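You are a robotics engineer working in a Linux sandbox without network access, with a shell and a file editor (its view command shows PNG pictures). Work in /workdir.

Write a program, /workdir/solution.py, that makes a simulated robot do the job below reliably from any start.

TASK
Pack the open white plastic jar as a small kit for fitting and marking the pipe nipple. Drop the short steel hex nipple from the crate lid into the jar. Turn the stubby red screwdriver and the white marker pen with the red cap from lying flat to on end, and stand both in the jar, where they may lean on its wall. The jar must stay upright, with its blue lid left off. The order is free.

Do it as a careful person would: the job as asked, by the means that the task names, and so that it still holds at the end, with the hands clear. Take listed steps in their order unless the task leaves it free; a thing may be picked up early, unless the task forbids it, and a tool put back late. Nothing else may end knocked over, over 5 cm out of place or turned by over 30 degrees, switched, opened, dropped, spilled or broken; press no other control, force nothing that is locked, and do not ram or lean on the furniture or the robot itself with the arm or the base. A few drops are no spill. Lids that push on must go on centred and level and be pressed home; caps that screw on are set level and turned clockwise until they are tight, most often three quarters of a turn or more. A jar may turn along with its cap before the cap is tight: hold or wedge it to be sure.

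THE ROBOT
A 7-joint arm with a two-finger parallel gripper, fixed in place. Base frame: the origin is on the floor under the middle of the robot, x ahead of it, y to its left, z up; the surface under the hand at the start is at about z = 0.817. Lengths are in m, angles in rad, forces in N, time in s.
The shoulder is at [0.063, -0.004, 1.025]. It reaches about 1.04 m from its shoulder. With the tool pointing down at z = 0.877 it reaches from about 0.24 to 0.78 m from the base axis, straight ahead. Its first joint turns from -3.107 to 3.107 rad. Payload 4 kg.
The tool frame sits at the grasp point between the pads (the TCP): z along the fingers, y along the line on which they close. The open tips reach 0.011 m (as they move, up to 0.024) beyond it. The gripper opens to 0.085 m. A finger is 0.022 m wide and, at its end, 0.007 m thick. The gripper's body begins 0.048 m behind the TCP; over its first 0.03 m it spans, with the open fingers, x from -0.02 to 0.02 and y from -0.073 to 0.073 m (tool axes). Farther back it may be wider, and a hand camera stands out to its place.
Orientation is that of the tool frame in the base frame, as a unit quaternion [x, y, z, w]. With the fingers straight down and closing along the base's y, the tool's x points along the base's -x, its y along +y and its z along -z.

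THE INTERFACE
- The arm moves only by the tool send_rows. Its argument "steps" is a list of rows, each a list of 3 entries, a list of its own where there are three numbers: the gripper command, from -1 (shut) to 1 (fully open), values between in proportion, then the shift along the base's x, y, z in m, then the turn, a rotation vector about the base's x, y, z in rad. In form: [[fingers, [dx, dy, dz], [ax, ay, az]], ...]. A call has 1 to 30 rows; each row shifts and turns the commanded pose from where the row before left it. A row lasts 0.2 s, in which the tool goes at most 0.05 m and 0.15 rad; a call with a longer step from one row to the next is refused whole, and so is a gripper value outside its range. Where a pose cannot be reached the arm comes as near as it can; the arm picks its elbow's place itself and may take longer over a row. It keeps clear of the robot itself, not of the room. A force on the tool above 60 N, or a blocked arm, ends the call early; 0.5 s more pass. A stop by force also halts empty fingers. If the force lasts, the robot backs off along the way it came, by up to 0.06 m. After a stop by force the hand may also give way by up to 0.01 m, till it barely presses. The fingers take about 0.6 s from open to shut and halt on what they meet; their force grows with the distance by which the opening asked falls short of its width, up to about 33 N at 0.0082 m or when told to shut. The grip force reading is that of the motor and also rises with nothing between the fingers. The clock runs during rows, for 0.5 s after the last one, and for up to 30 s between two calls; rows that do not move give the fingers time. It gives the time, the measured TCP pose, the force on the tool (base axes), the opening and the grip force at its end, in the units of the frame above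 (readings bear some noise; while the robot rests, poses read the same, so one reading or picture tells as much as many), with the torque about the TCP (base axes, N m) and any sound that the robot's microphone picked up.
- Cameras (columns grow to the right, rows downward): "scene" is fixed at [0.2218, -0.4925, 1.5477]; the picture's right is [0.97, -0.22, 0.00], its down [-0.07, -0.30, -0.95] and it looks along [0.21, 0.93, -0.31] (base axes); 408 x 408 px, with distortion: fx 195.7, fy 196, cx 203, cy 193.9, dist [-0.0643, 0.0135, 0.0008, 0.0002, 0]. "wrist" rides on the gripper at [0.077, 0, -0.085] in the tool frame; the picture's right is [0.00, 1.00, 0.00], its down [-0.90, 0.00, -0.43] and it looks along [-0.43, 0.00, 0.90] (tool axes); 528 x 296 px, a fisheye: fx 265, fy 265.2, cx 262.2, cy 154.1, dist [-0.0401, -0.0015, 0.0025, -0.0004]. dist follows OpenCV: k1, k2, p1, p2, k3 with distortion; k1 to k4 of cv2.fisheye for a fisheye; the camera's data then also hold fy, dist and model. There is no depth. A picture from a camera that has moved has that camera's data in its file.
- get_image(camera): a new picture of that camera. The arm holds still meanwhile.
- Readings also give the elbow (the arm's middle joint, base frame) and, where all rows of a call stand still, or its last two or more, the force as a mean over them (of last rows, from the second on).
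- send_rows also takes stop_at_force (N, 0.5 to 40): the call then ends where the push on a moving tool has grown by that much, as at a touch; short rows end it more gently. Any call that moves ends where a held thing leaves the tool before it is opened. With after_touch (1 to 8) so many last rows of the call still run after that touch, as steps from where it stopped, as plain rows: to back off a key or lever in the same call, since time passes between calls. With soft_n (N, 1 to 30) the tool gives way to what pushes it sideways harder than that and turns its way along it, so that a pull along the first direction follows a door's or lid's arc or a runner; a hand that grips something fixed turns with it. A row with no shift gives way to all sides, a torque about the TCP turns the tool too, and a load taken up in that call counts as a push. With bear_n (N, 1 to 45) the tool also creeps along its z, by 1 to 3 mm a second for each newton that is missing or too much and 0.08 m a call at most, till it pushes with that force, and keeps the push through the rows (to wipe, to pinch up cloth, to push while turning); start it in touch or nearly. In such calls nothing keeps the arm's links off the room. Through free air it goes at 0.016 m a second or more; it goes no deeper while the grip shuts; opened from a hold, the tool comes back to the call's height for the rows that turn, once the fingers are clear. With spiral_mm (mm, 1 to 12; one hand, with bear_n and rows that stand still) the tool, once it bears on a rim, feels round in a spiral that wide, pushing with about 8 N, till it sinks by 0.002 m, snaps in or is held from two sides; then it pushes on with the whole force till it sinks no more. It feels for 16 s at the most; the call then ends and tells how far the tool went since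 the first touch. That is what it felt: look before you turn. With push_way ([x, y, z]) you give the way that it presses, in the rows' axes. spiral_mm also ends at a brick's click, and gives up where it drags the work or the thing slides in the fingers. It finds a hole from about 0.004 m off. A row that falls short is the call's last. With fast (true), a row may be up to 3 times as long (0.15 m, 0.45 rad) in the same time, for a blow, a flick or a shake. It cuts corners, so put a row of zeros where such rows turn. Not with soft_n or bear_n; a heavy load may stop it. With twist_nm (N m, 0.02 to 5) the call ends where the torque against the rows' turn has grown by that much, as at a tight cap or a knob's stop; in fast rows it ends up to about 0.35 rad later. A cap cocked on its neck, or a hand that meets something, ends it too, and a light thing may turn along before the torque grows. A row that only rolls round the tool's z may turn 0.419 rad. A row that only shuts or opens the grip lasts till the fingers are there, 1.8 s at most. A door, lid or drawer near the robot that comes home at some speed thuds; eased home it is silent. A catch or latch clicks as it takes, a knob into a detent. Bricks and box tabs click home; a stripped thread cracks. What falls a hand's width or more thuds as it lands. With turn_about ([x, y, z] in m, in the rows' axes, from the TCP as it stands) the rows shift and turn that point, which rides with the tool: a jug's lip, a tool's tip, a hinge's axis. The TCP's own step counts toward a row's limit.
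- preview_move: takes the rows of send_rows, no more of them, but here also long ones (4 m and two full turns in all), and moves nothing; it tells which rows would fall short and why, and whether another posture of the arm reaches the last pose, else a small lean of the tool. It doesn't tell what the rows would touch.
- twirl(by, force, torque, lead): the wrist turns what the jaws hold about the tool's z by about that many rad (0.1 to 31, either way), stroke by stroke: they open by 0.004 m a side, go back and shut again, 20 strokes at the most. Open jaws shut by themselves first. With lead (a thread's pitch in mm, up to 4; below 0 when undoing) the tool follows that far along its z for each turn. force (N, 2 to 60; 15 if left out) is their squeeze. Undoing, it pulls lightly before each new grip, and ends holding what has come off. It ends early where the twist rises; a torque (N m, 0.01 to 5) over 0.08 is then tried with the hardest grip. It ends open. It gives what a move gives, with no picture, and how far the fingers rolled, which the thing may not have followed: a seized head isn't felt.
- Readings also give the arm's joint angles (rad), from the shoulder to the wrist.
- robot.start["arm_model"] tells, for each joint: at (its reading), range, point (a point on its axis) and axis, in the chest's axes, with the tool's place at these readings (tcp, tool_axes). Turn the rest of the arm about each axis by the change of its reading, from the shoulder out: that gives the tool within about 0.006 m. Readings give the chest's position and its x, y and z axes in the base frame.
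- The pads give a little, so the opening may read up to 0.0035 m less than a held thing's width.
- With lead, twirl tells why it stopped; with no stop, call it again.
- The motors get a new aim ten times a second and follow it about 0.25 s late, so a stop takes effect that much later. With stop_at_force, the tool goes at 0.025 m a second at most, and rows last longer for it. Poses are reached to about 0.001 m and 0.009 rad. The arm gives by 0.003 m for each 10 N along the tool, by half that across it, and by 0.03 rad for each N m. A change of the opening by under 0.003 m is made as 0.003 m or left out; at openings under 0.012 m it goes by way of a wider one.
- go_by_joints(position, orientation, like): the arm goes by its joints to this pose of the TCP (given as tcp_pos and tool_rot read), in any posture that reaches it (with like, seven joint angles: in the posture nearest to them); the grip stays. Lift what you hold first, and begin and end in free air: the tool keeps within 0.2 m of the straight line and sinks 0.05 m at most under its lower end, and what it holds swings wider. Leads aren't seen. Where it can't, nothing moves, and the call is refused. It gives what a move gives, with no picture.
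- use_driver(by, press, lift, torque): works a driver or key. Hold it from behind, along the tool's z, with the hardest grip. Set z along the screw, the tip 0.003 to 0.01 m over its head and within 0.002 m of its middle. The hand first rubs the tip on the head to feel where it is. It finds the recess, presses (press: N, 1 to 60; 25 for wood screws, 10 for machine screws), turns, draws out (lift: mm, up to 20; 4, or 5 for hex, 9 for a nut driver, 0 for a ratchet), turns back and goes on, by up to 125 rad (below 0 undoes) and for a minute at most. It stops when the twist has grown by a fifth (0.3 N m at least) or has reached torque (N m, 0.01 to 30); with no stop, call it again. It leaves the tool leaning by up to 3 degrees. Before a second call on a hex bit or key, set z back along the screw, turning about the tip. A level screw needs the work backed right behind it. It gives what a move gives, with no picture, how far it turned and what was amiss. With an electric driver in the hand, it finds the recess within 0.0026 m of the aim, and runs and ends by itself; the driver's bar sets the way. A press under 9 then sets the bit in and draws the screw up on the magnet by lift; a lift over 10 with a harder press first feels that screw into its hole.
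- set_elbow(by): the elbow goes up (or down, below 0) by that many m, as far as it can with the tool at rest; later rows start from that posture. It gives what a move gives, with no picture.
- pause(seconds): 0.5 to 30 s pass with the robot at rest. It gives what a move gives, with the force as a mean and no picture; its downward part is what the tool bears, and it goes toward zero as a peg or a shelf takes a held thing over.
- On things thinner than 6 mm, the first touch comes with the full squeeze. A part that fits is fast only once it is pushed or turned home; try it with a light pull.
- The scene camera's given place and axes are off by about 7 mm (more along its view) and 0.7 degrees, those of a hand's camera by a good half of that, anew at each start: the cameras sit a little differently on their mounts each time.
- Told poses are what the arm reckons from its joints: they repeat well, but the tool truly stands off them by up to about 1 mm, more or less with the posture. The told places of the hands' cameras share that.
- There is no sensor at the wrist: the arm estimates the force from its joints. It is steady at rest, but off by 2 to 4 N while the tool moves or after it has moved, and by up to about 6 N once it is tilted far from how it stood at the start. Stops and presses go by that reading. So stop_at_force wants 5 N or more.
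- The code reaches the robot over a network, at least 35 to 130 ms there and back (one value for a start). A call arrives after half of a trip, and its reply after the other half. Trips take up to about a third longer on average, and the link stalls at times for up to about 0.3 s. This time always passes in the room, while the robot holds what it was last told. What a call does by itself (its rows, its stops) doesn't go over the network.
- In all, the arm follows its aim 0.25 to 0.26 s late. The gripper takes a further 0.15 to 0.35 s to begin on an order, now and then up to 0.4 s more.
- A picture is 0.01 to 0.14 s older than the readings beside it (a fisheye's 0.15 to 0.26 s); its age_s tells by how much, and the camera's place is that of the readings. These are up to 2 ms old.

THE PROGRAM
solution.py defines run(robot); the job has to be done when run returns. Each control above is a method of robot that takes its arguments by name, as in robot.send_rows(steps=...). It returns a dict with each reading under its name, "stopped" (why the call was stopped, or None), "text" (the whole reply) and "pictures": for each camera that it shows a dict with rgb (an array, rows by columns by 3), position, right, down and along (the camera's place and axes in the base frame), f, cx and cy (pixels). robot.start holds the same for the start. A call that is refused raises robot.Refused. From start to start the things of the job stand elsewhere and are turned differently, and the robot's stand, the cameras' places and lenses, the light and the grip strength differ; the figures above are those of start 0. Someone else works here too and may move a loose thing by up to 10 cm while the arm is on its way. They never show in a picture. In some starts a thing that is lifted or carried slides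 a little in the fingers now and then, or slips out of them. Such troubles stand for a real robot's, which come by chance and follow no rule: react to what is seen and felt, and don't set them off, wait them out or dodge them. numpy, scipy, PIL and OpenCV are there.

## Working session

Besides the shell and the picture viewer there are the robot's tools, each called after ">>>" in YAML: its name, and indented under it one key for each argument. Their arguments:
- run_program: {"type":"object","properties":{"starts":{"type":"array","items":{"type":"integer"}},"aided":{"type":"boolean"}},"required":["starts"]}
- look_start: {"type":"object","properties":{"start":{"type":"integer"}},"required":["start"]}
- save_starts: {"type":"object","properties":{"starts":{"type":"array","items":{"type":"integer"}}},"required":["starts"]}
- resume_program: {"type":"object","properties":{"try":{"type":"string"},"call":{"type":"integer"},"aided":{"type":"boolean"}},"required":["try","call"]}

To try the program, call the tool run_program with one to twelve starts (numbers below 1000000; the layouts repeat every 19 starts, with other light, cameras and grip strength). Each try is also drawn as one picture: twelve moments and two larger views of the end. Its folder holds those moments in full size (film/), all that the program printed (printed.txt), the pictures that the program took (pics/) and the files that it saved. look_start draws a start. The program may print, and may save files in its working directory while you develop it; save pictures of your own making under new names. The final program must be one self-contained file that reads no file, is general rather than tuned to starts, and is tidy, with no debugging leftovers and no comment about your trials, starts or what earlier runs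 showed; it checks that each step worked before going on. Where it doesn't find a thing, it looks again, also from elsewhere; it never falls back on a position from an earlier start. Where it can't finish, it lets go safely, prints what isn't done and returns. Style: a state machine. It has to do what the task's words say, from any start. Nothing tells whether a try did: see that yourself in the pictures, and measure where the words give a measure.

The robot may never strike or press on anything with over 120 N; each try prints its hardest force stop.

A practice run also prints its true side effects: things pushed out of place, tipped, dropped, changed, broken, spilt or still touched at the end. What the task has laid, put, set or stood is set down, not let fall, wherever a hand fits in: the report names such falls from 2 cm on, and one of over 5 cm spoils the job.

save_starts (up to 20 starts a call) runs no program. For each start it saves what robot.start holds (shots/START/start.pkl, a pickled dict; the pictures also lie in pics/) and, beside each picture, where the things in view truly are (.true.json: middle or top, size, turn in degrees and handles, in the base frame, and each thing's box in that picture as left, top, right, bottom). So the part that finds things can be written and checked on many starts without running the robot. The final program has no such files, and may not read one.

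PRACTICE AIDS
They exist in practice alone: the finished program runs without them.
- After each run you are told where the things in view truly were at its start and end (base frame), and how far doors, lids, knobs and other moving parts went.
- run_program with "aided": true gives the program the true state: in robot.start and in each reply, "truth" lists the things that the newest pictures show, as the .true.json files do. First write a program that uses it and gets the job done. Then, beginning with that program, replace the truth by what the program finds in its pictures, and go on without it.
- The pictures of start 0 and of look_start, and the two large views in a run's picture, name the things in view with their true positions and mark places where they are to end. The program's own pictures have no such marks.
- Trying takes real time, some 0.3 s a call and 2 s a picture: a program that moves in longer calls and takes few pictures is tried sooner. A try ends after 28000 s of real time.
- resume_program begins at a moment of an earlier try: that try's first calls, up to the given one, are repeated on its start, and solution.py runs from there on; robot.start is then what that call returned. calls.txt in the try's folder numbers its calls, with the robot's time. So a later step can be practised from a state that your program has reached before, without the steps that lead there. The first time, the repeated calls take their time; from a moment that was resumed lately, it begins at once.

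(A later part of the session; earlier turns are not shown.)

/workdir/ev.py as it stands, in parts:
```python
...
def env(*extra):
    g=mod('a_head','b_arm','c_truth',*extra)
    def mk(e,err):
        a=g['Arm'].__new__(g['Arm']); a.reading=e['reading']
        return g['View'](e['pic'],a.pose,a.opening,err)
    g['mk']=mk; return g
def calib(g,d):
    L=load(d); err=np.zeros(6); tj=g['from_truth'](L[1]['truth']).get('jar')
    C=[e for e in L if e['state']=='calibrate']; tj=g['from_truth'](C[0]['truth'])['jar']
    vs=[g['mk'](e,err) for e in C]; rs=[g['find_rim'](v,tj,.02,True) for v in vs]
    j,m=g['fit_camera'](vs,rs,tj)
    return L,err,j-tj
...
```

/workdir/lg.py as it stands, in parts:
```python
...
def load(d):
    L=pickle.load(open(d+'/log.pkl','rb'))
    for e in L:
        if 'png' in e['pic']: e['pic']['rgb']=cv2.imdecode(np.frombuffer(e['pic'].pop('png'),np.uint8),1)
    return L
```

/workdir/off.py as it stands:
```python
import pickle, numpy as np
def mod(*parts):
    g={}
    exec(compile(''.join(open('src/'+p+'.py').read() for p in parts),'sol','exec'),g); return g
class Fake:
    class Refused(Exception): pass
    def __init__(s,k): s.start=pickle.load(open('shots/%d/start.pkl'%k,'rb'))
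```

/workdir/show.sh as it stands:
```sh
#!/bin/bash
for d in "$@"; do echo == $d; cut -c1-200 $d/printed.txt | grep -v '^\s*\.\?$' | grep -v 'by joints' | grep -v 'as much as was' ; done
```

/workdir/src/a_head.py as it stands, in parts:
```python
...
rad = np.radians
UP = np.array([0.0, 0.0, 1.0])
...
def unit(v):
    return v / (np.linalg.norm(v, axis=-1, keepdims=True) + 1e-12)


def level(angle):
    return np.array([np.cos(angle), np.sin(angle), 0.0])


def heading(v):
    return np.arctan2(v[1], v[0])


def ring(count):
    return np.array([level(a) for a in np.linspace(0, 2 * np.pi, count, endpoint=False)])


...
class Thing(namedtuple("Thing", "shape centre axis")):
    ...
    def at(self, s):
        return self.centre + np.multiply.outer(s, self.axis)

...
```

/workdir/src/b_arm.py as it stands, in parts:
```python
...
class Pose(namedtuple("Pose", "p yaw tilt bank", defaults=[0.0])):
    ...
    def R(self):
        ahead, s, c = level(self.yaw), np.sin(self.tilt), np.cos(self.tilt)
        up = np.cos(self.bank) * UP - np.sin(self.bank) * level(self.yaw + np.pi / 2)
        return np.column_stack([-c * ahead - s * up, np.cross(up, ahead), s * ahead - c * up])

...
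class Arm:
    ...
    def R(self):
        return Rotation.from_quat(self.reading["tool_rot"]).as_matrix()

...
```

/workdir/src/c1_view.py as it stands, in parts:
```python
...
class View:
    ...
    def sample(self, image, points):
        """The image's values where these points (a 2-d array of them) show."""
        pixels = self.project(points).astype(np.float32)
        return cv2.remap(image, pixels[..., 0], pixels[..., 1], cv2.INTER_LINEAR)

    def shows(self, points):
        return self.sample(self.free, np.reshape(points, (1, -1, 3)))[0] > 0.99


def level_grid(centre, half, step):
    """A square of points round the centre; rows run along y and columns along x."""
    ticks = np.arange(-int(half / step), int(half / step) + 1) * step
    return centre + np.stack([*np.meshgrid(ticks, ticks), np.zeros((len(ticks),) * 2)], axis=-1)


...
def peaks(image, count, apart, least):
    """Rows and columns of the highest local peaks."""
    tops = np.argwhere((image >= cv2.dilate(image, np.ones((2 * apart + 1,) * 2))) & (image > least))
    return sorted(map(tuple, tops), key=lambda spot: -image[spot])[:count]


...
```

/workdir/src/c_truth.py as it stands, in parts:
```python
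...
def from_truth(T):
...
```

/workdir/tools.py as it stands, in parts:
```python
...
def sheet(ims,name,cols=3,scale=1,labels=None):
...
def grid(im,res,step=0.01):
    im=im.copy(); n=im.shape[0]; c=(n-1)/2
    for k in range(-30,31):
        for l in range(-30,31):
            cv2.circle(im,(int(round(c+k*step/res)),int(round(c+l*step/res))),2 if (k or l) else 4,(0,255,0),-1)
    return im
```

```bash
cd /workdir && ./show.sh runs/016_start* | grep -v '\] \(plan\|scan\|move\|set_down\)' | cut -c1-170
```

```text
== runs/016_start11
[3 9s cpu0.1] survey 
[15 30s cpu0.2] calibrate 
[23 41s cpu0.1] locate nip c=[0.632, 0.281, 0.81] hd=178 pitch=0 jar [0.272 0.215]
[36 56s cpu0.1] pick w 0.0235 load nip c=[0.0008, -0.0, 0.0155] hd=-180 pitch=0 at nip c=[0.632, 0.281, 0.81] hd=178 pitch=0
[48 73s cpu0.1] locate nip c=[0.677, 0.295, 0.812] hd=-171 pitch=0 jar [0.272 0.215]
[61 88s cpu0.1] pick w 0.0245 load nip c=[-0.0003, 0.0, 0.0149] hd=180 pitch=-0 at nip c=[0.677, 0.295, 0.812] hd=-171 pitch=0
[73 104s cpu0.1] locate nip c=[0.633, 0.182, 0.827] hd=-143 pitch=0 jar [0.272 0.215]
[86 120s cpu0.1] pick w 0.0235 load nip c=[0.0, 0.0, 0.0154] hd=180 pitch=0 at nip c=[0.633, 0.182, 0.827] hd=-143 pitch=0
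[98 144s cpu0.1] locate nip c=[0.601, 0.381, 0.811] hd=8 pitch=0 jar [0.272 0.215]
[111 163s cpu0.1] pick w 0.0240 load nip c=[-0.0001, -0.0, 0.0154] hd=180 pitch=0 at nip c=[0.601, 0.381, 0.811] hd=8 pitch=0
[123 183s cpu0.1] locate nip c=[0.662, 0.256, 0.81] hd=-140 pitch=0 jar [0.272 0.215]
[136 198s cpu0.1] pick  at nip c=[0.662, 0.256, 0.81] hd=-140 pitch=0
[143 206s cpu0.1] locate nip c=[0.662, 0.256, 0.81] hd=-140 pitch=0 jar [0.272 0.215]
[157 225s cpu0.1] pick  at nip c=[0.662, 0.256, 0.81] hd=-140 pitch=0
[165 238s cpu0.1] locate nip c=[0.662, 0.256, 0.81] hd=-140 pitch=0 jar [0.272 0.215]
[178 253s cpu0.1] pick  at nip c=[0.662, 0.256, 0.81] hd=-140 pitch=0
[185 260s cpu0.1] locate nip c=[0.662, 0.256, 0.81] hd=-140 pitch=0 jar [0.272 0.215]
[199 281s cpu0.1] pick  at nip c=[0.662, 0.256, 0.81] hd=-140 pitch=0
[207 293s cpu0.1] locate nip c=[0.662, 0.256, 0.81] hd=-140 pitch=0 jar [0.272 0.215]
[220 310s cpu0.1] pick  at nip c=[0.662, 0.256, 0.81] hd=-140 pitch=0
[227 317s cpu0.1] locate nip c=[0.662, 0.256, 0.81] hd=-140 pitch=0 jar [0.272 0.215]
[240 336s cpu0.1] pick  at nip c=[0.662, 0.256, 0.81] hd=-140 pitch=0
[247 346s cpu0.1] locate nip c=[0.662, 0.256, 0.81] hd=-140 pitch=0 jar [0.272 0.215]
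[260 362s cpu0.1] pick  at nip c=[0.662, 0.256, 0.81] hd=-140 pitch=0
[267 371s cpu0.1] locate nip c=[0.662, 0.256, 0.81] hd=-140 pitch=0 jar [0.272 0.215]
[280 390s cpu0.1] pick  at nip c=[0.662, 0.256, 0.81] hd=-140 pitch=0
[287 400s cpu0.1] locate nip c=[0.662, 0.256, 0.81] hd=-140 pitch=0 jar [0.272 0.215]
[300 418s cpu0.1] pick  at nip c=[0.662, 0.256, 0.81] hd=-140 pitch=0
Not packed: nipple.
[301 420s cpu0.0] finish 
== runs/016_start13
[3 8s cpu0.1] survey 
    call 12 send_rows |  | SHORT [0.2468, 0.2342, 0.977] 0.0852 [-0.4, 0.1, 1.2] [2.92, 0.318, 2.136, 2.267, -0.152, 0.768, -0.419]
[18 37s cpu0.2] calibrate 
[26 50s cpu0.1] locate nip c=[0.632, 0.181, 0.81] hd=178 pitch=0 jar [0.293 0.247]
[39 64s cpu0.1] pick w 0.0236 load nip c=[-0.0008, 0.0, 0.0158] hd=-180 pitch=-0 at nip c=[0.632, 0.181, 0.81] hd=178 pitch=0
[51 80s cpu0.1] locate nip c=[0.684, 0.181, 0.814] hd=-169 pitch=0 jar [0.293 0.247]
[64 94s cpu0.1] pick w 0.0236 load nip c=[0.0004, 0.0, 0.0152] hd=-180 pitch=-0 at nip c=[0.684, 0.181, 0.814] hd=-169 pitch=0
[77 114s cpu0.1] locate nip c=[0.633, 0.082, 0.827] hd=-106 pitch=0 jar [0.293 0.247]
[90 130s cpu0.1] pick w 0.0240 load nip c=[-0.0004, 0.0, 0.0154] hd=180 pitch=-0 at nip c=[0.633, 0.082, 0.827] hd=-106 pitch=0
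[102 155s cpu0.1] locate nip c=[0.602, 0.282, 0.811] hd=47 pitch=0 jar [0.293 0.247]
[115 174s cpu0.1] pick w 0.0236 load nip c=[0.0006, -0.0, 0.0156] hd=180 pitch=-0 at nip c=[0.602, 0.282, 0.811] hd=47 pitch=0
[127 194s cpu0.1] locate nip c=[0.662, 0.159, 0.81] hd=-166 pitch=0 jar [0.293 0.247]
[140 208s cpu0.1] pick  at nip c=[0.662, 0.159, 0.81] hd=-166 pitch=0
[147 216s cpu0.1] locate nip c=[0.662, 0.159, 0.81] hd=-166 pitch=0 jar [0.293 0.247]
[160 230s cpu0.1] pick  at nip c=[0.662, 0.159, 0.81] hd=-166 pitch=0
[167 236s cpu0.1] locate nip c=[0.662, 0.159, 0.81] hd=-166 pitch=0 jar [0.293 0.247]
[180 253s cpu0.1] pick w 0.0368 load nip c=[0.0003, 0.0, 0.0143] hd=-90 pitch=0 at nip c=[0.662, 0.159, 0.81] hd=-166 pitch=0
[192 271s cpu0.1] locate nip c=[0.583, 0.16, 0.812] hd=136 pitch=0 jar [0.293 0.247]
[205 288s cpu0.1] pick w 0.0196 load nip c=[-0.001, -0.0, 0.0161] hd=-0 pitch=0 at nip c=[0.583, 0.16, 0.812] hd=136 pitch=0
[219 318s cpu0.1] locate nip c=[0.393, 0.061, 0.827] hd=-123 pitch=0 jar [0.293 0.247]
[232 336s cpu0.1] pick w 0.0236 load nip c=[-0.0002, -0.0, 0.0145] hd=0 pitch=-0 at nip c=[0.393, 0.061, 0.827] hd=-123 pitch=0
[245 360s cpu0.1] locate nip c=[0.633, 0.18, 0.81] hd=54 pitch=0 jar [0.293 0.247]
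[258 375s cpu0.1] pick w 0.0236 load nip c=[0.0001, 0.0, 0.0154] hd=0 pitch=-0 at nip c=[0.633, 0.18, 0.81] hd=54 pitch=0
Not packed: nipple.
[259 377s cpu0.0] finish 
== runs/016_start25
[3 8s cpu0.1] survey 
[15 28s cpu0.2] calibrate 
[23 39s cpu0.1] locate nip c=[0.182, -0.632, 0.81] hd=88 pitch=0 jar [ 0.282 -0.286]
[36 53s cpu0.1] pick w 0.0240 load nip c=[0.0003, 0.0, 0.0149] hd=180 pitch=-0 at nip c=[0.182, -0.632, 0.81] hd=88 pitch=0
[51 84s cpu0.1] locate nip c=[0.083, -0.418, 0.827] hd=92 pitch=0 jar [ 0.282 -0.286]
[64 99s cpu0.1] pick w 0.0235 load nip c=[-0.0002, -0.0, 0.0153] hd=-180 pitch=0 at nip c=[0.083, -0.418, 0.827] hd=92 pitch=0
[76 124s cpu0.1] locate nip c=[0.082, -0.633, 0.827] hd=-117 pitch=0 jar [ 0.282 -0.286]
[89 144s cpu0.1] pick w 0.0235 load nip c=[0.0008, 0.0, 0.0158] hd=-180 pitch=0 at nip c=[0.082, -0.633, 0.827] hd=-117 pitch=0
[101 167s cpu0.1] locate nip c=[0.28, -0.603, 0.811] hd=32 pitch=0 jar [ 0.282 -0.286]
[114 185s cpu0.1] pick w 0.0240 load nip c=[0.0002, 0.0, 0.0159] hd=180 pitch=0 at nip c=[0.28, -0.603, 0.811] hd=32 pitch=0
[126 210s cpu0.1] locate nip c=[0.157, -0.661, 0.81] hd=-133 pitch=0 jar [ 0.282 -0.286]
[139 228s cpu0.1] pick  at nip c=[0.157, -0.661, 0.81] hd=-133 pitch=0
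[146 238s cpu0.1] locate nip c=[0.157, -0.661, 0.81] hd=-133 pitch=0 jar [ 0.282 -0.286]
[160 255s cpu0.1] pick w 0.0235 load nip c=[-0.0005, -0.0, 0.0148] hd=-0 pitch=0 at nip c=[0.157, -0.661, 0.81] hd=-133 pitch=0
[172 280s cpu0.1] locate nip c=[0.161, -0.59, 0.811] hd=64 pitch=0 jar [ 0.282 -0.286]
[185 298s cpu0.1] pick w 0.0240 load nip c=[0.0001, 0.0, 0.0152] hd=-0 pitch=0 at nip c=[0.161, -0.59, 0.811] hd=64 pitch=0
[198 320s cpu0.1] locate nip c=[0.052, -0.382, 0.827] hd=-102 pitch=0 jar [ 0.282 -0.286]
[211 335s cpu0.1] pick w 0.0240 load nip c=[-0.0004, -0.0, 0.0157] hd=0 pitch=0 at nip c=[0.052, -0.382, 0.827] hd=-102 pitch=0
[222 358s cpu0.1] locate nip c=[0.182, -0.632, 0.81] hd=133 pitch=0 jar [ 0.282 -0.286]
[235 376s cpu0.1] pick w 0.0240 load nip c=[-0.0003, 0.0, 0.0156] hd=0 pitch=0 at nip c=[0.182, -0.632, 0.81] hd=133 pitch=0
Not packed: nipple.
[236 378s cpu0.0] finish 
== runs/016_start9
[3 9s cpu0.1] survey 
[15 31s cpu0.2] calibrate 
[22 42s cpu0.1] locate nip c=[0.732, 0.231, 0.81] hd=178 pitch=0 jar [0.351 0.32 ]
[35 57s cpu0.1] pick w 0.0239 load nip c=[0.0001, 0.0, 0.0183] hd=180 pitch=-15 at nip c=[0.732, 0.231, 0.81] hd=178 pitch=0
[47 73s cpu0.1] locate nip c=[0.784, 0.231, 0.814] hd=-176 pitch=0 jar [0.351 0.32 ]
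[60 88s cpu0.1] pick w 0.0239 load nip c=[0.0002, -0.0, 0.0177] hd=180 pitch=-15 at nip c=[0.784, 0.231, 0.814] hd=-176 pitch=0
[72 105s cpu0.1] locate nip c=[0.732, 0.131, 0.827] hd=157 pitch=0 jar [0.351 0.32 ]
[85 120s cpu0.1] pick w 0.0235 load nip c=[0.0004, 0.0, 0.0148] hd=-180 pitch=0 at nip c=[0.732, 0.131, 0.827] hd=157 pitch=0
    call 86 send_rows |  | SHORT [0.7307, 0.1313, 0.9874] 0.0235 [0.8, 0.5, 1.0] [0.192, 1.178, 0.066, 0.031, -0.066, 1.932, -0.588]
[101 153s cpu0.1] locate nip c=[0.379, 0.193, 0.827] hd=-148 pitch=0 jar [0.351 0.32 ]
[114 168s cpu0.1] pick w 0.0235 load nip c=[0.0001, 0.0, 0.0155] hd=-180 pitch=-0 at nip c=[0.379, 0.193, 0.827] hd=-148 pitch=0
[130 198s cpu0.1] locate nip c=[0.407, 0.118, 0.827] hd=-161 pitch=0 jar [0.351 0.32 ]
[143 214s cpu0.1] pick w 0.0235 load nip c=[0.0003, -0.0, 0.0151] hd=180 pitch=0 at nip c=[0.407, 0.118, 0.827] hd=-161 pitch=0
[155 239s cpu0.1] locate nip c=[0.678, 0.212, 0.811] hd=31 pitch=0 jar [0.351 0.32 ]
[169 259s cpu0.2] pick w 0.0239 load nip c=[-0.0004, 0.0, 0.0153] hd=-179 pitch=0 at nip c=[0.678, 0.212, 0.811] hd=31 pitch=0
[184 288s cpu0.1] locate nip c=[0.483, 0.1, 0.827] hd=-92 pitch=0 jar [0.351 0.32 ]
[197 304s cpu0.1] pick w 0.0239 load nip c=[-0.0, 0.0, 0.0156] hd=180 pitch=0 at nip c=[0.483, 0.1, 0.827] hd=-92 pitch=0
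[213 336s cpu0.1] locate nip c=[0.402, 0.138, 0.827] hd=-156 pitch=0 jar [0.351 0.32 ]
[226 351s cpu0.1] pick w 0.0235 load nip c=[0.0005, 0.0, 0.0147] hd=-180 pitch=0 at nip c=[0.402, 0.138, 0.827] hd=-156 pitch=0
Not packed: nipple.
[227 353s cpu0.0] finish 
```

```bash
cd /workdir && cat > nip.py <<'EOF'
import sys; sys.path.insert(0,'/workdir')
from ev import *
import os
def cal(g,d):
    f=d+'/cal.pkl'
    if os.path.exists(f): return (load(d),*pickle.load(open(f,'rb')))
    L,err,dj=calib(g,d); pickle.dump((err,dj),open(f,'wb')); return L,err,dj
def nipple_views(g,pat=('runs/015*','runs/016*')):
    for d in sorted(sum((glob.glob(p) for p in pat),[])):
        L,err,dj=cal(g,d); seen={}
        for i,e in enumerate(L):
            if e['state'] in('locate','scan','pick') and e['shape']=='nipple':
                T=g['from_truth'](e['truth']).get(g['NIPPLE'])
                if T is None: continue
                key=tuple(T.centre.round(2)); seen[key]=seen.get(key,0)+1
                if seen[key]>7: continue
                yield d,i,e,g['mk'](e,err),T._replace(centre=T.centre+dj*(1,1,0))
EOF
cat > tmp/t12.py <<'EOF'
import sys; sys.path.insert(0,'.')
from nip import *
g=env('c1_view','c2_rod'); globals().update(g)
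ims=[];lab=[]
for d,i,e,v,T in nipple_views(g,['runs/016*']):
    if d[-2:] not in('13','25'): continue
    a=unit(T.axis); b=np.cross(UP,a); t=np.arange(-40,41)*.0008
    P=T.centre+t[None,:,None]*a+t[:,None,None]*b+.006*UP
    rgb=v.sample(v.rgb,P); s=cv2.GaussianBlur(rgb,(0,0),1)+8; cool=np.log(2*s[...,2]/(s[...,0]+s[...,1]))
    c=np.clip(80+(cool-np.median(cool))*700,0,255)
    ims.append(cv2.resize(np.vstack([rgb[12:-12],np.dstack([c[12:-12]]*3)]).astype(np.uint8),None,fx=1.35,fy=1.35)); lab.append('%.2f'%np.linalg.norm(v.origin-T.centre))
sheet(ims,'tmp/a.png',14,1,lab); print(len(ims))
EOF
python3 tmp/t12.py
```

```text
98
```

View /workdir/tmp/a.png

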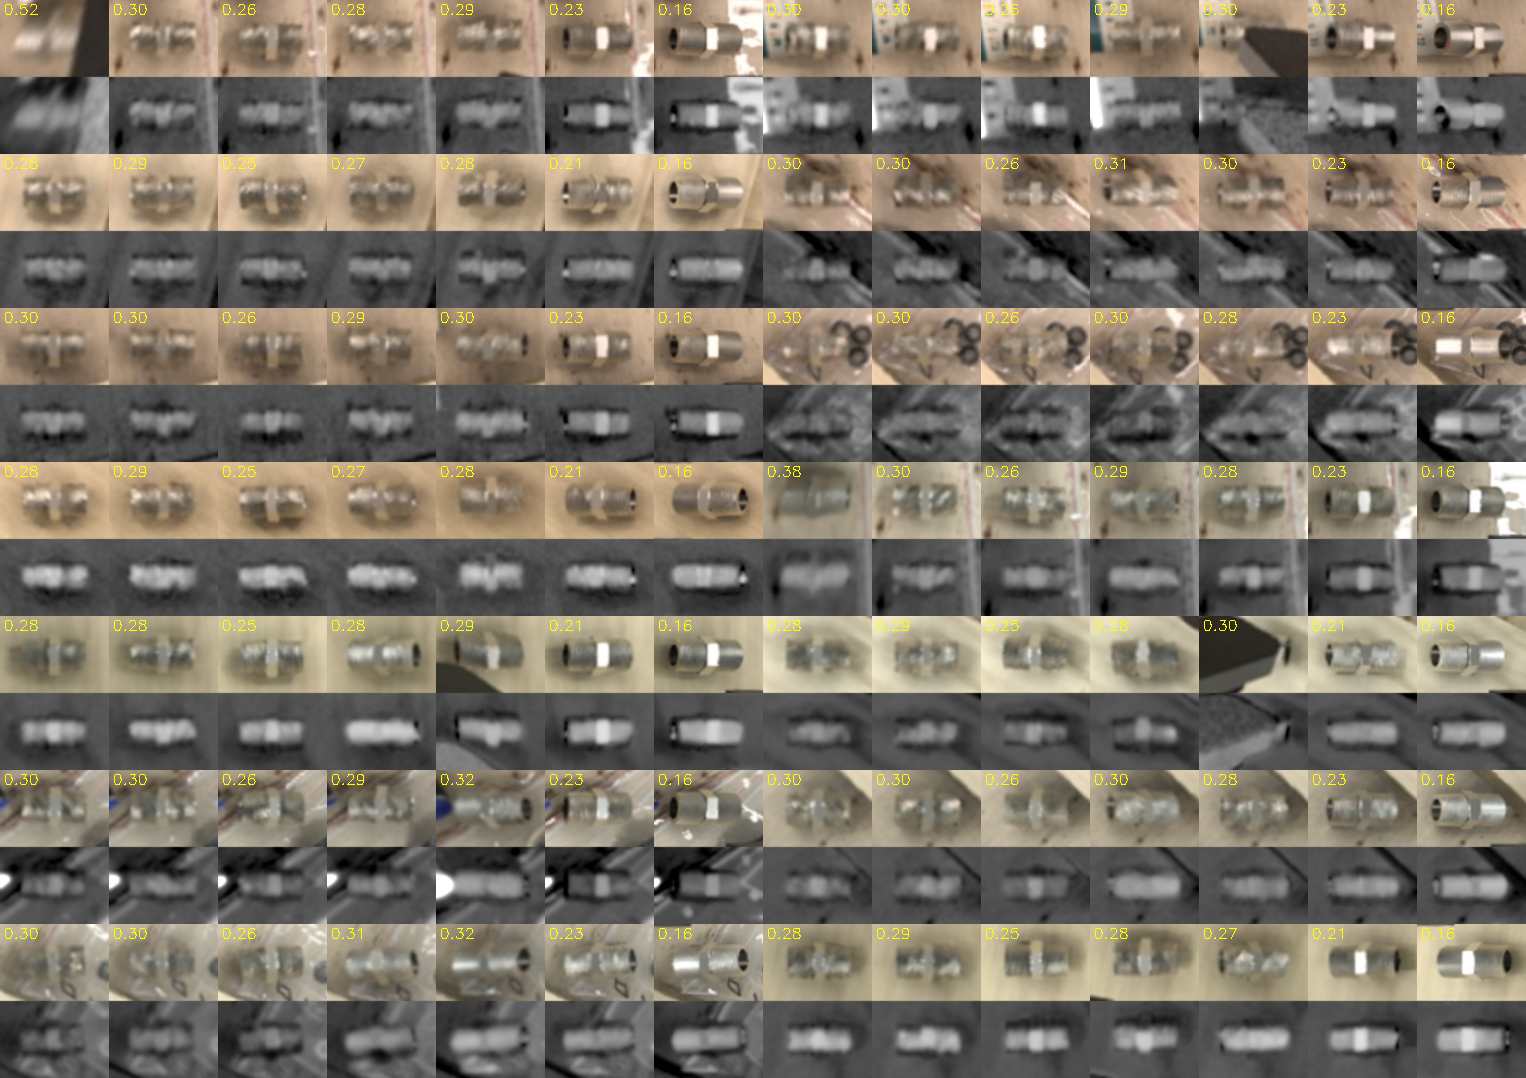

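```bash
cd /workdir && cat > tmp/t13.py <<'EOF'
import sys; sys.path.insert(0,'.')
from nip import *
g=env('c1_view','c2_rod'); globals().update(g)
np.set_printoptions(precision=3,suppress=True,linewidth=200)
def soft(x): return np.clip(x/0.003+0.5,0,1)
def scores(view,grid,angles):
    step=grid[0,1,0]-grid[0,0,0]
    rgb=view.sample(view.smooth,grid)+8; hidden=1-view.sample(view.free,grid)
    cool=np.log(2*rgb[...,2]/(rgb[...,0]+rgb[...,1])); light=np.log(rgb.mean(axis=2)); pink=np.log(rgb[...,0]/rgb[...,1])
    k=level_grid(np.zeros(3),0.028,step); out=[]
    for a in angles:
        u,v=np.abs(k@level(a)),np.abs(k@level(a+np.pi/2))
        W=soft(.023-u)*soft(.013-v); W/=W.sum()
        top=soft(.0172-u)*soft(.0055-v); t=top-0.25*soft(.018-u)*soft(.002-np.abs(v-.0085)); t-=(t*W).sum(); vt=(t*t*W).sum()
        f=lambda im,K: cv2.filter2D(im,-1,K,borderType=cv2.BORDER_REPLICATE)
        m=f(cool,W); var=f(cool*cool,W)-m*m; cov=f(cool,W*t)
        ncc=cov/np.sqrt(vt*(np.maximum(var,0)+.01**2))
        ring_=np.maximum(soft(.026-u)*soft(.02-v)-soft(.02-u)*soft(.012-v),0); ring_/=ring_.sum(); top/=top.sum()
        out.append([ncc,cov/vt,f(light,top)-f(light,ring_),f(cool,top),f(pink,top),f(pink,top)-f(pink,ring_),f(hidden,W)])
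    return np.array(out)
A=rad(np.arange(0,180,15)); R=[]
for d,i,e,v,T in nipple_views(g):
    v.smooth=cv2.GaussianBlur(v.rgb,(0,0),.8)
    c=v.origin*(1,1,0)+(T.centre[2]+.006)*UP; P=level_grid(c,.27,.0015)
    S=scores(v,P,A); s=S[:,0]*(S[:,6]<.03); b=s.max(0); got=False
    for sp in peaks(b,12,8,0.3):
        a=s[:,sp[0],sp[1]].argmax(); off=(P[sp]-T.centre)[:2]; tr=np.linalg.norm(off)<.012
        ax=unit(T.axis*(1,1,0))[:2]
        R.append(dict(d=d,i=i,st=e['state'],true=tr,f=S[a,:,sp[0],sp[1]],along=off@ax,side=off@(-ax[1],ax[0]),im=v.sample(v.rgb,level_grid(P[sp],.036,.0008)).astype(np.uint8),dist=np.linalg.norm(v.origin-P[sp]),rel=np.linalg.norm((v.origin-P[sp])[:2])))
        got|=tr
    if not got: print('missed',d,i,e['state'],np.linalg.norm((v.origin-T.centre)[:2]).round(2),v.shows(T.at(np.array([-.02,0,.02]))))
pickle.dump(R,open('tmp/R.pkl','wb'))
for tr in(True,False):
    F=np.array([r['f'] for r in R if r['true']==tr]); print(tr,len(F)); print(np.percentile(F,[0,2,10,50,90,98,100],axis=0))
B=sorted([r for r in R if not r['true']],key=lambda r:-r['f'][0])[:120]
sheet([r['im'] for r in B],'tmp/a.png',15,1,['%.2f'%r['f'][0] for r in B])
EOF
time python3 tmp/t13.py
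```

```text
bash:  3095 Killed                     python3 tmp/t13.py

real	0m55.024s
user	0m49.307s
sys	0m5.638s
```

View /workdir/tmp/a.png

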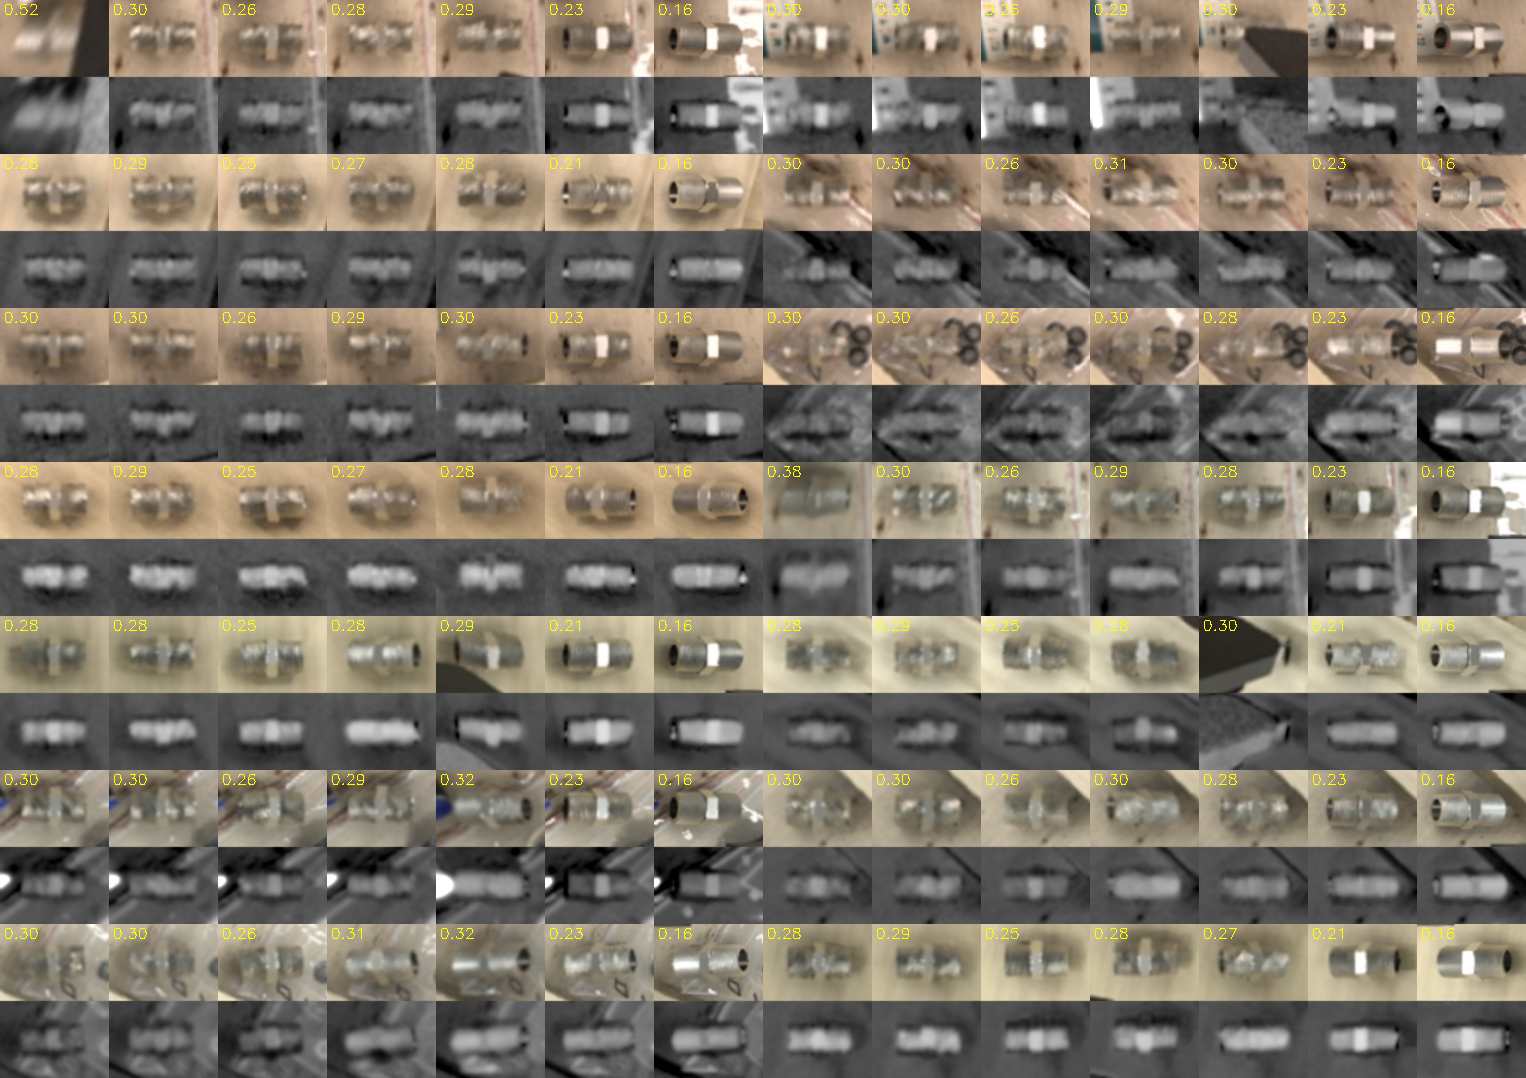

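```bash
cd /workdir && sed -i 's/f=S\[a,:,sp\[0\],sp\[1\]\]/f=S[a,:,sp[0],sp[1]].copy()/' tmp/t13.py && time python3 tmp/t13.py
```

```text
missed runs/015_start2 7 locate 0.51 [ True  True  True]
missed runs/015_start3 11 pick 0.08 [ True  True  True]
missed runs/016_start11 31 scan 0.13 [False False  True]
missed runs/016_start13 7 locate 0.42 [False False False]
missed runs/016_start13 18 scan 0.12 [ True False False]
missed runs/016_start13 30 locate 0.04 [ True  True  True]
missed runs/016_start13 56 locate 0.01 [ True  True  True]
missed runs/016_start13 58 locate 0.04 [ True  True  True]
missed runs/016_start13 59 scan 0.1 [ True  True  True]
missed runs/016_start25 25 scan 0.14 [False False False]
missed runs/016_start25 49 locate 0.01 [ True  True  True]
missed runs/016_start9 15 locate 0.04 [ True  True  True]
missed runs/016_start9 18 scan 0.09 [ True  True  True]
True 206
[[ 0.546  0.052 -0.438 -0.202 -0.031 -0.072 -0.   ]
 [ 0.56   0.058 -0.36  -0.189 -0.025 -0.066 -0.   ]
 [ 0.632  0.065 -0.271 -0.181 -0.018 -0.053 -0.   ]
 [ 0.782  0.082 -0.084 -0.113  0.032 -0.043  0.   ]
 [ 0.879  0.132  0.11  -0.038  0.105 -0.025  0.   ]
 [ 0.894  0.146  0.276 -0.014  0.11  -0.019  0.   ]
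 [ 0.908  0.152  0.497  0.007  0.119 -0.013  0.024]]
False 2420
[[ 0.312  0.008 -0.721 -0.337 -0.832 -0.626 -0.   ]
 [ 0.435  0.015 -0.512 -0.262 -0.528 -0.416 -0.   ]
 [ 0.502  0.023 -0.394 -0.2   -0.329 -0.284 -0.   ]
 [ 0.587  0.066  0.03  -0.055  0.027 -0.029  0.   ]
 [ 0.687  0.205  0.293  0.222  0.106  0.002  0.001]
 [ 0.76   0.277  0.517  0.364  0.145  0.029  0.025]
 [ 0.864  0.669  1.211  0.688  0.289  0.35   0.03 ]]
real	3m44.592s
user	3m31.585s
sys	0m13.450s
```

View /workdir/tmp/a.png

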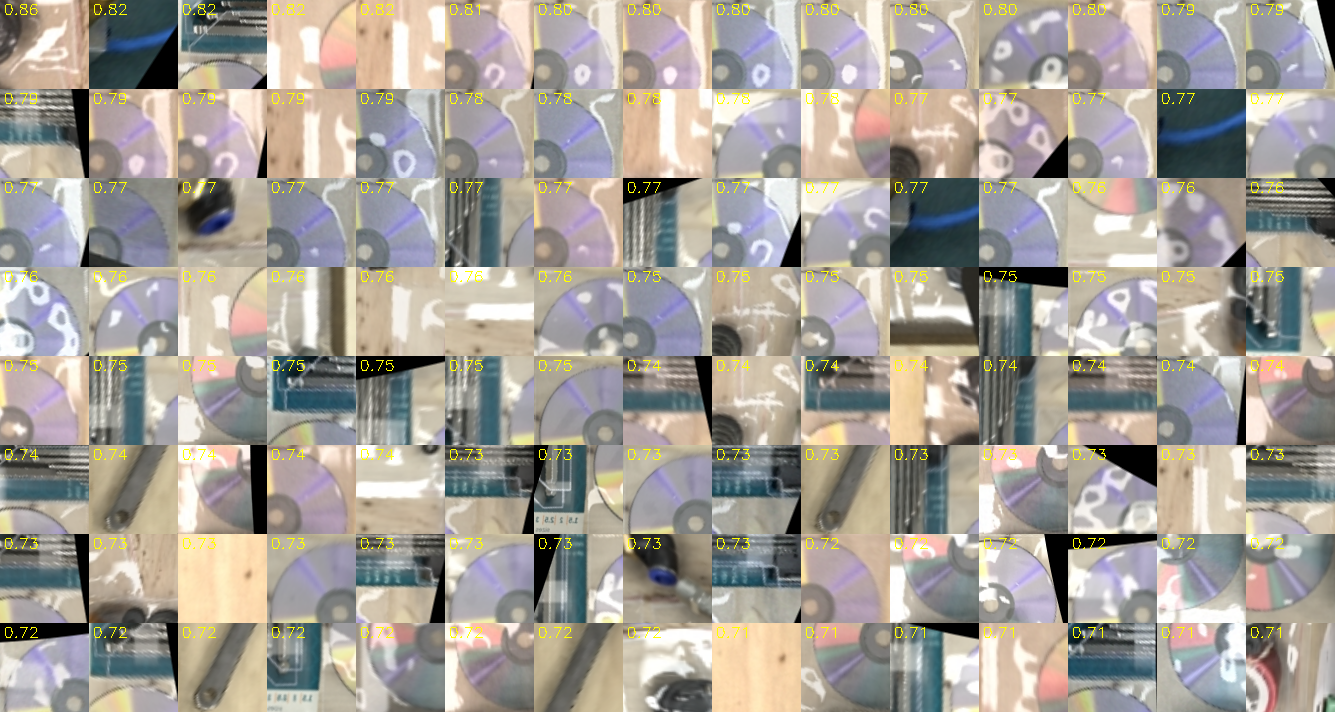

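```bash
cd /workdir && cat > tmp/t14.py <<'EOF'
import sys; sys.path.insert(0,'.')
from nip import *
g=env('c1_view','c2_rod'); globals().update(g)
def soft(x): return np.clip(x/0.003+0.5,0,1)
def scores(view,grid,angles):
    step=grid[0,1,0]-grid[0,0,0]
    rgb=view.sample(view.smooth,grid)+8; hidden=1-view.sample(view.free,grid)
    cool=np.log(2*rgb[...,2]/(rgb[...,0]+rgb[...,1]))
    k=level_grid(np.zeros(3),0.026,step); out=[]
    for a in angles:
        u,v=np.abs(k@level(a)),np.abs(k@level(a+np.pi/2))
        W=soft(.022-u)*soft(.013-v); W/=W.sum()
        top=soft(.0172-u)*soft(.0055-v); t=top-0.25*soft(.018-u)*soft(.002-np.abs(v-.0085)); t-=(t*W).sum(); vt=(t*t*W).sum()
        f=lambda im,K: cv2.filter2D(im,-1,K,borderType=cv2.BORDER_REPLICATE)
        m=f(cool,W); var=f(cool*cool,W)-m*m; cov=f(cool,W*t)
        out.append(cov/np.sqrt(vt*(np.maximum(var,0)+.012**2))*(f(hidden,W)<.03))
    return np.array(out)
A=rad(np.arange(0,180,15)); R=[]; white={}
for d,i,e,v,T in nipple_views(g):
    if d not in white:
        L,err,dj=cal(g,d); W=[]
        for c in L:
            if c['state']=='calibrate':
                w=mk(c,err); j=from_truth(c['truth'])['jar']+dj; P=(j+np.array([.036*ring(40)]))
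                W.append(np.median(w.sample(w.rgb,P)[0],axis=0))
        W=np.array(W)+8; white[d]=np.median(W/W.mean(1,keepdims=True),axis=0); print(d,white[d],np.log(2*W[:,2]/(W[:,0]+W[:,1])).round(3))
    v.smooth=cv2.GaussianBlur(v.rgb,(0,0),.8)
    c=v.origin*(1,1,0)+(T.centre[2]+.006)*UP; P=level_grid(c,.25,.0015)
    s=scores(v,P,A); b=s.max(0); got=False
    for rank,sp in enumerate(peaks(b,30,6,0.4)):
        a=s[:,sp[0],sp[1]].argmax(); off=(P[sp]-T.centre)[:2]; tr=np.linalg.norm(off)<.012
        ax=unit(T.axis*(1,1,0))[:2]
        Q=P[sp]+np.arange(-40,41)[None,:,None]*.001*level(A[a])+np.arange(-26,27)[:,None,None]*.001*level(A[a]+np.pi/2)
        R.append(dict(d=d,i=i,st=e['state'],true=tr,near=np.linalg.norm(off),ncc=float(b[sp]),rank=rank,along=off@ax,side=off@(-ax[1],ax[0]),dang=(A[a]-heading(T.axis)+np.pi/2)%np.pi-np.pi/2,im=v.sample(v.rgb,Q).astype(np.uint8),free=v.sample(v.free,Q)>.99,dist=np.linalg.norm(v.origin-P[sp]),rel=np.linalg.norm((v.origin-P[sp])[:2]),white=white[d],pos=P[sp].copy(),T=T.centre))
        got|=tr
    if not got: print('missed',d,i,e['state'],np.linalg.norm((v.origin-T.centre)[:2]).round(2),v.shows(T.at(np.array([-.02,0,.02]))))
pickle.dump(R,open('tmp/R.pkl','wb'))
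EOF
time python3 tmp/t14.py
```

```text
runs/015_start2 [1.0160365 1.026993  0.9576608] [-0.074 -0.063 -0.07  -0.066 -0.052 -0.059]
missed runs/015_start2 7 locate 0.51 [ True  True  True]
runs/015_start3 [1.0548623  1.0000277  0.94718724] [-0.092 -0.099 -0.073 -0.088 -0.069 -0.069]
runs/015_start5 [1.0396066 1.0147413 0.9457617] [-0.108 -0.072 -0.096 -0.091 -0.074 -0.071]
runs/015_start6 [0.99649096 1.0168693  0.98512864] [-0.04  -0.007 -0.013 -0.027 -0.031 -0.018]
runs/015_start7 [1.0257711 1.0098631 0.9634651] [-0.061 -0.072 -0.045 -0.044 -0.061 -0.05 ]
runs/015_start8 [1.0569341  1.0057614  0.93951225] [-0.108 -0.126 -0.085 -0.082 -0.099 -0.081]
runs/016_start11 [0.9820638 1.0189776 0.9991125] [-0.005  0.002 -0.011 -0.007  0.02   0.042]
missed runs/016_start11 31 scan 0.13 [False False  True]
runs/016_start13 [1.0930917 1.0007463 0.9048368] [-0.154 -0.156 -0.118 -0.149 -0.144 -0.123]
missed runs/016_start13 7 locate 0.42 [False False False]
missed runs/016_start13 18 scan 0.12 [ True False False]
missed runs/016_start13 56 locate 0.01 [ True  True  True]
missed runs/016_start13 58 locate 0.04 [ True  True  True]
missed runs/016_start13 59 scan 0.1 [ True  True  True]
runs/016_start25 [1.0174813 1.0227499 0.9601342] [-0.081 -0.026 -0.047 -0.068 -0.053 -0.075]
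missed runs/016_start25 25 scan 0.14 [False False False]
runs/016_start9 [1.0355713 1.0148516 0.9495188] [-0.076 -0.085 -0.071 -0.077 -0.11  -0.068]
real	1m12.201s
user	1m12.113s
sys	0m0.756s
```

```bash
cd /workdir && cat > tmp/t15.py <<'EOF'
import sys; sys.path.insert(0,'.')
from tools import *
np.set_printoptions(precision=3,suppress=True,linewidth=200)
R=pickle.load(open('tmp/R.pkl','rb'))
u,v=np.meshgrid(np.arange(-40,41),np.arange(-26,27)); au,av=abs(u),abs(v)
top=(au<16)&(av<4); body=(au<19)&(av<11); sides=[(au<16)&(s*v>13)&(av<20) for s in(1,-1)]; ends=[(s*u>23)&(au<30)&(av<4) for s in(1,-1)]
def feats(r):
    rgb=(r['im']+8.)/r['white']; s=cv2.GaussianBlur(rgb,(0,0),.8)
    cool=np.log(2*s[...,2]/(s[...,0]+s[...,1])); pink=np.log(s[...,0]/s[...,1]); light=np.log(rgb.mean(2))
    m=lambda im,k: np.median(im[k]); rg=sides[0]|sides[1]
    e=[np.hypot((m(cool,top)-m(cool,k))/.06,(m(light,top)-m(light,k))/.3) for k in ends]
    along=light-cv2.blur(light,(9,1))
    return [r['ncc'],m(cool,top),m(pink,top),m(light,top)-m(light,rg),m(cool,top)-m(cool,rg),m(cool,rg),m(pink,rg),min(e),along[body].std(),np.percentile(light[body],10)-m(light,rg),cool[top].std(),pink[body].std(), m(light,rg)]
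names='ncc cool pink light dcool woodcool woodpink ends rough dark coolstd pinkstd woodlight'.split()
F=np.array([feats(r) for r in R]); tr=np.array([r['true'] and abs(r['dang'])<.3 and abs(r['along'])<.005 for r in R]); fa=np.array([r['near']>.025 for r in R])
far=np.array([r['st']!='pick' for r in R])
print(names)
for m in(tr&far,tr&~far,fa): print(m.sum()); print(np.percentile(F[m],[0,2,10,50,90,98,100],axis=0))
pickle.dump((F,tr,fa,far),open('tmp/F.pkl','wb'))
for k in('along','side','dang','rank'): print(k,np.percentile([r[k] for r in R if r['true'] and r['st']!='pick'],[0,2,10,50,90,98,100]),np.percentile([r[k] for r in R if r['true'] and r['st']=='pick'],[0,2,10,50,90,98,100]))
EOF
python3 tmp/t15.py
```

```text
['ncc', 'cool', 'pink', 'light', 'dcool', 'woodcool', 'woodpink', 'ends', 'rough', 'dark', 'coolstd', 'pinkstd', 'woodlight']
131
[[ 0.498 -0.06  -0.007 -0.557  0.004 -0.194  0.032  0.408  0.04  -0.676  0.011  0.016  4.595]
 [ 0.587 -0.05  -0.    -0.512  0.031 -0.183  0.034  0.579  0.051 -0.656  0.012  0.017  4.742]
 [ 0.659 -0.04   0.005 -0.342  0.05  -0.177  0.039  0.743  0.065 -0.593  0.016  0.018  4.826]
 [ 0.795 -0.027  0.01  -0.071  0.084 -0.106  0.061  1.456  0.087 -0.422  0.022  0.025  5.007]
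 [ 0.877 -0.011  0.014  0.108  0.148 -0.07   0.069  2.362  0.111 -0.241  0.031  0.028  5.142]
 [ 0.895  0.004  0.022  0.266  0.163 -0.061  0.073  2.537  0.131 -0.127  0.035  0.035  5.227]
 [ 0.904  0.02   0.024  0.401  0.183 -0.056  0.078  2.761  0.175  0.043  0.055  0.038  5.276]]
63
[[ 0.513 -0.048 -0.01  -0.493  0.026 -0.172  0.029  0.756  0.062 -0.672  0.01   0.019  4.813]
 [ 0.565 -0.042 -0.009 -0.371  0.048 -0.17   0.031  0.845  0.066 -0.646  0.012  0.019  4.82 ]
 [ 0.603 -0.034 -0.004 -0.3    0.063 -0.16   0.04   1.133  0.075 -0.524  0.014  0.023  4.877]
 [ 0.768 -0.011  0.005 -0.051  0.092 -0.097  0.057  1.78   0.123 -0.426  0.026  0.027  5.039]
 [ 0.884  0.02   0.013  0.197  0.144 -0.073  0.063  2.423  0.173 -0.19   0.039  0.033  5.173]
 [ 0.891  0.036  0.02   0.36   0.157 -0.067  0.076  2.98   0.217 -0.112  0.047  0.039  5.246]
 [ 0.896  0.039  0.023  0.502  0.174 -0.06   0.078  3.356  0.221 -0.1    0.057  0.042  5.255]]
5928
[[ 0.4   -0.484 -0.864 -1.247 -0.103 -0.666 -0.429  0.001  0.003 -3.049  0.001  0.002  2.967]
 [ 0.413 -0.153 -0.592 -0.783  0.004 -0.305 -0.085  0.022  0.004 -1.093  0.003  0.005  4.276]
 [ 0.447 -0.103 -0.335 -0.562  0.023 -0.159 -0.022  0.063  0.01  -0.815  0.004  0.01   4.636]
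 [ 0.519  0.024  0.006  0.021  0.069 -0.067  0.044  0.496  0.039 -0.251  0.017  0.025  5.082]
 [ 0.64   0.303  0.058  0.287  0.29   0.055  0.072  2.92   0.134 -0.011  0.055  0.178  5.286]
 [ 0.723  0.428  0.076  0.721  0.52   0.108  0.206  4.459  0.187  0.113  0.153  0.259  5.394]
 [ 0.862  0.943  0.269  1.633  1.029  0.194  0.657 17.416  0.359  1.274  0.493  0.473  5.568]]
along [-0.01  -0.004 -0.003 -0.001  0.003  0.008  0.011] [-0.006 -0.006 -0.004  0.001  0.003  0.004  0.005]
side [-0.003 -0.002 -0.001 -0.001  0.001  0.001  0.004] [-0.002 -0.001 -0.001 -0.     0.001  0.001  0.002]
dang [-0.192 -0.143 -0.07   0.017  0.105  0.367  0.489] [-0.14  -0.134 -0.07   0.035  0.087  0.129  0.14 ]
rank [ 0.   0.   0.   0.   3.   7.3 23. ] [ 0.   0.   0.   0.   5.   7.7 14. ]
```

```bash
cd /workdir && cat > tmp/t16.py <<'EOF'
import sys; sys.path.insert(0,'.')
from tools import *
np.set_printoptions(precision=3,suppress=True,linewidth=200)
R=pickle.load(open('tmp/R.pkl','rb')); F,tr,fa,far=pickle.load(open('tmp/F.pkl','rb'))
names='ncc cool pink light dcool woodcool woodpink ends rough dark coolstd pinkstd woodlight'.split(); f=dict(zip(names,F.T))
def out(x,a,b,s): return np.maximum(np.maximum(a-x,x-b),0)/s
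pen=dict(cool=out(f['cool'],-.05,.03,.04),pink=out(f['pink'],-.008,.024,.025),light=out(f['light'],-.45,.2,.4),wood=out(f['woodcool'],-.25,-.06,.05),wp=out(f['woodpink'],.025,.085,.04),
 ends=out(f['ends'],.8,99,.8),rough=out(f['rough'],.06,.25,.04),dark=out(f['dark'],-.7,-.2,.25),cs=out(f['pinkstd'],0,.04,.03),dc=out(f['dcool'],.045,.2,.04))
S=f['ncc']-0.3*sum(pen.values())
for m in(tr&far,tr&~far,fa): print(np.percentile(S[m],[0,2,5,10,50,90,98,99,99.8,100]))
I=[i for i in np.argsort(-S) if fa[i]][:56]; J=[i for i in np.argsort(S) if tr[i]][:24]
sheet([R[i]['im'] for i in I+J],'tmp/a.png',8,2,['%.2f %s'%(S[i],max(pen,key=lambda k:pen[k][i]) if S[i]<f['ncc'][i] else '') for i in I+J])
EOF
python3 tmp/t16.py
```

```text
[0.156 0.461 0.536 0.59  0.78  0.875 0.891 0.898 0.902 0.903]
[0.359 0.443 0.563 0.57  0.738 0.882 0.891 0.894 0.895 0.896]
[-22.897 -14.254 -11.973  -8.682  -0.861   0.096   0.399   0.466   0.562   0.657]
```

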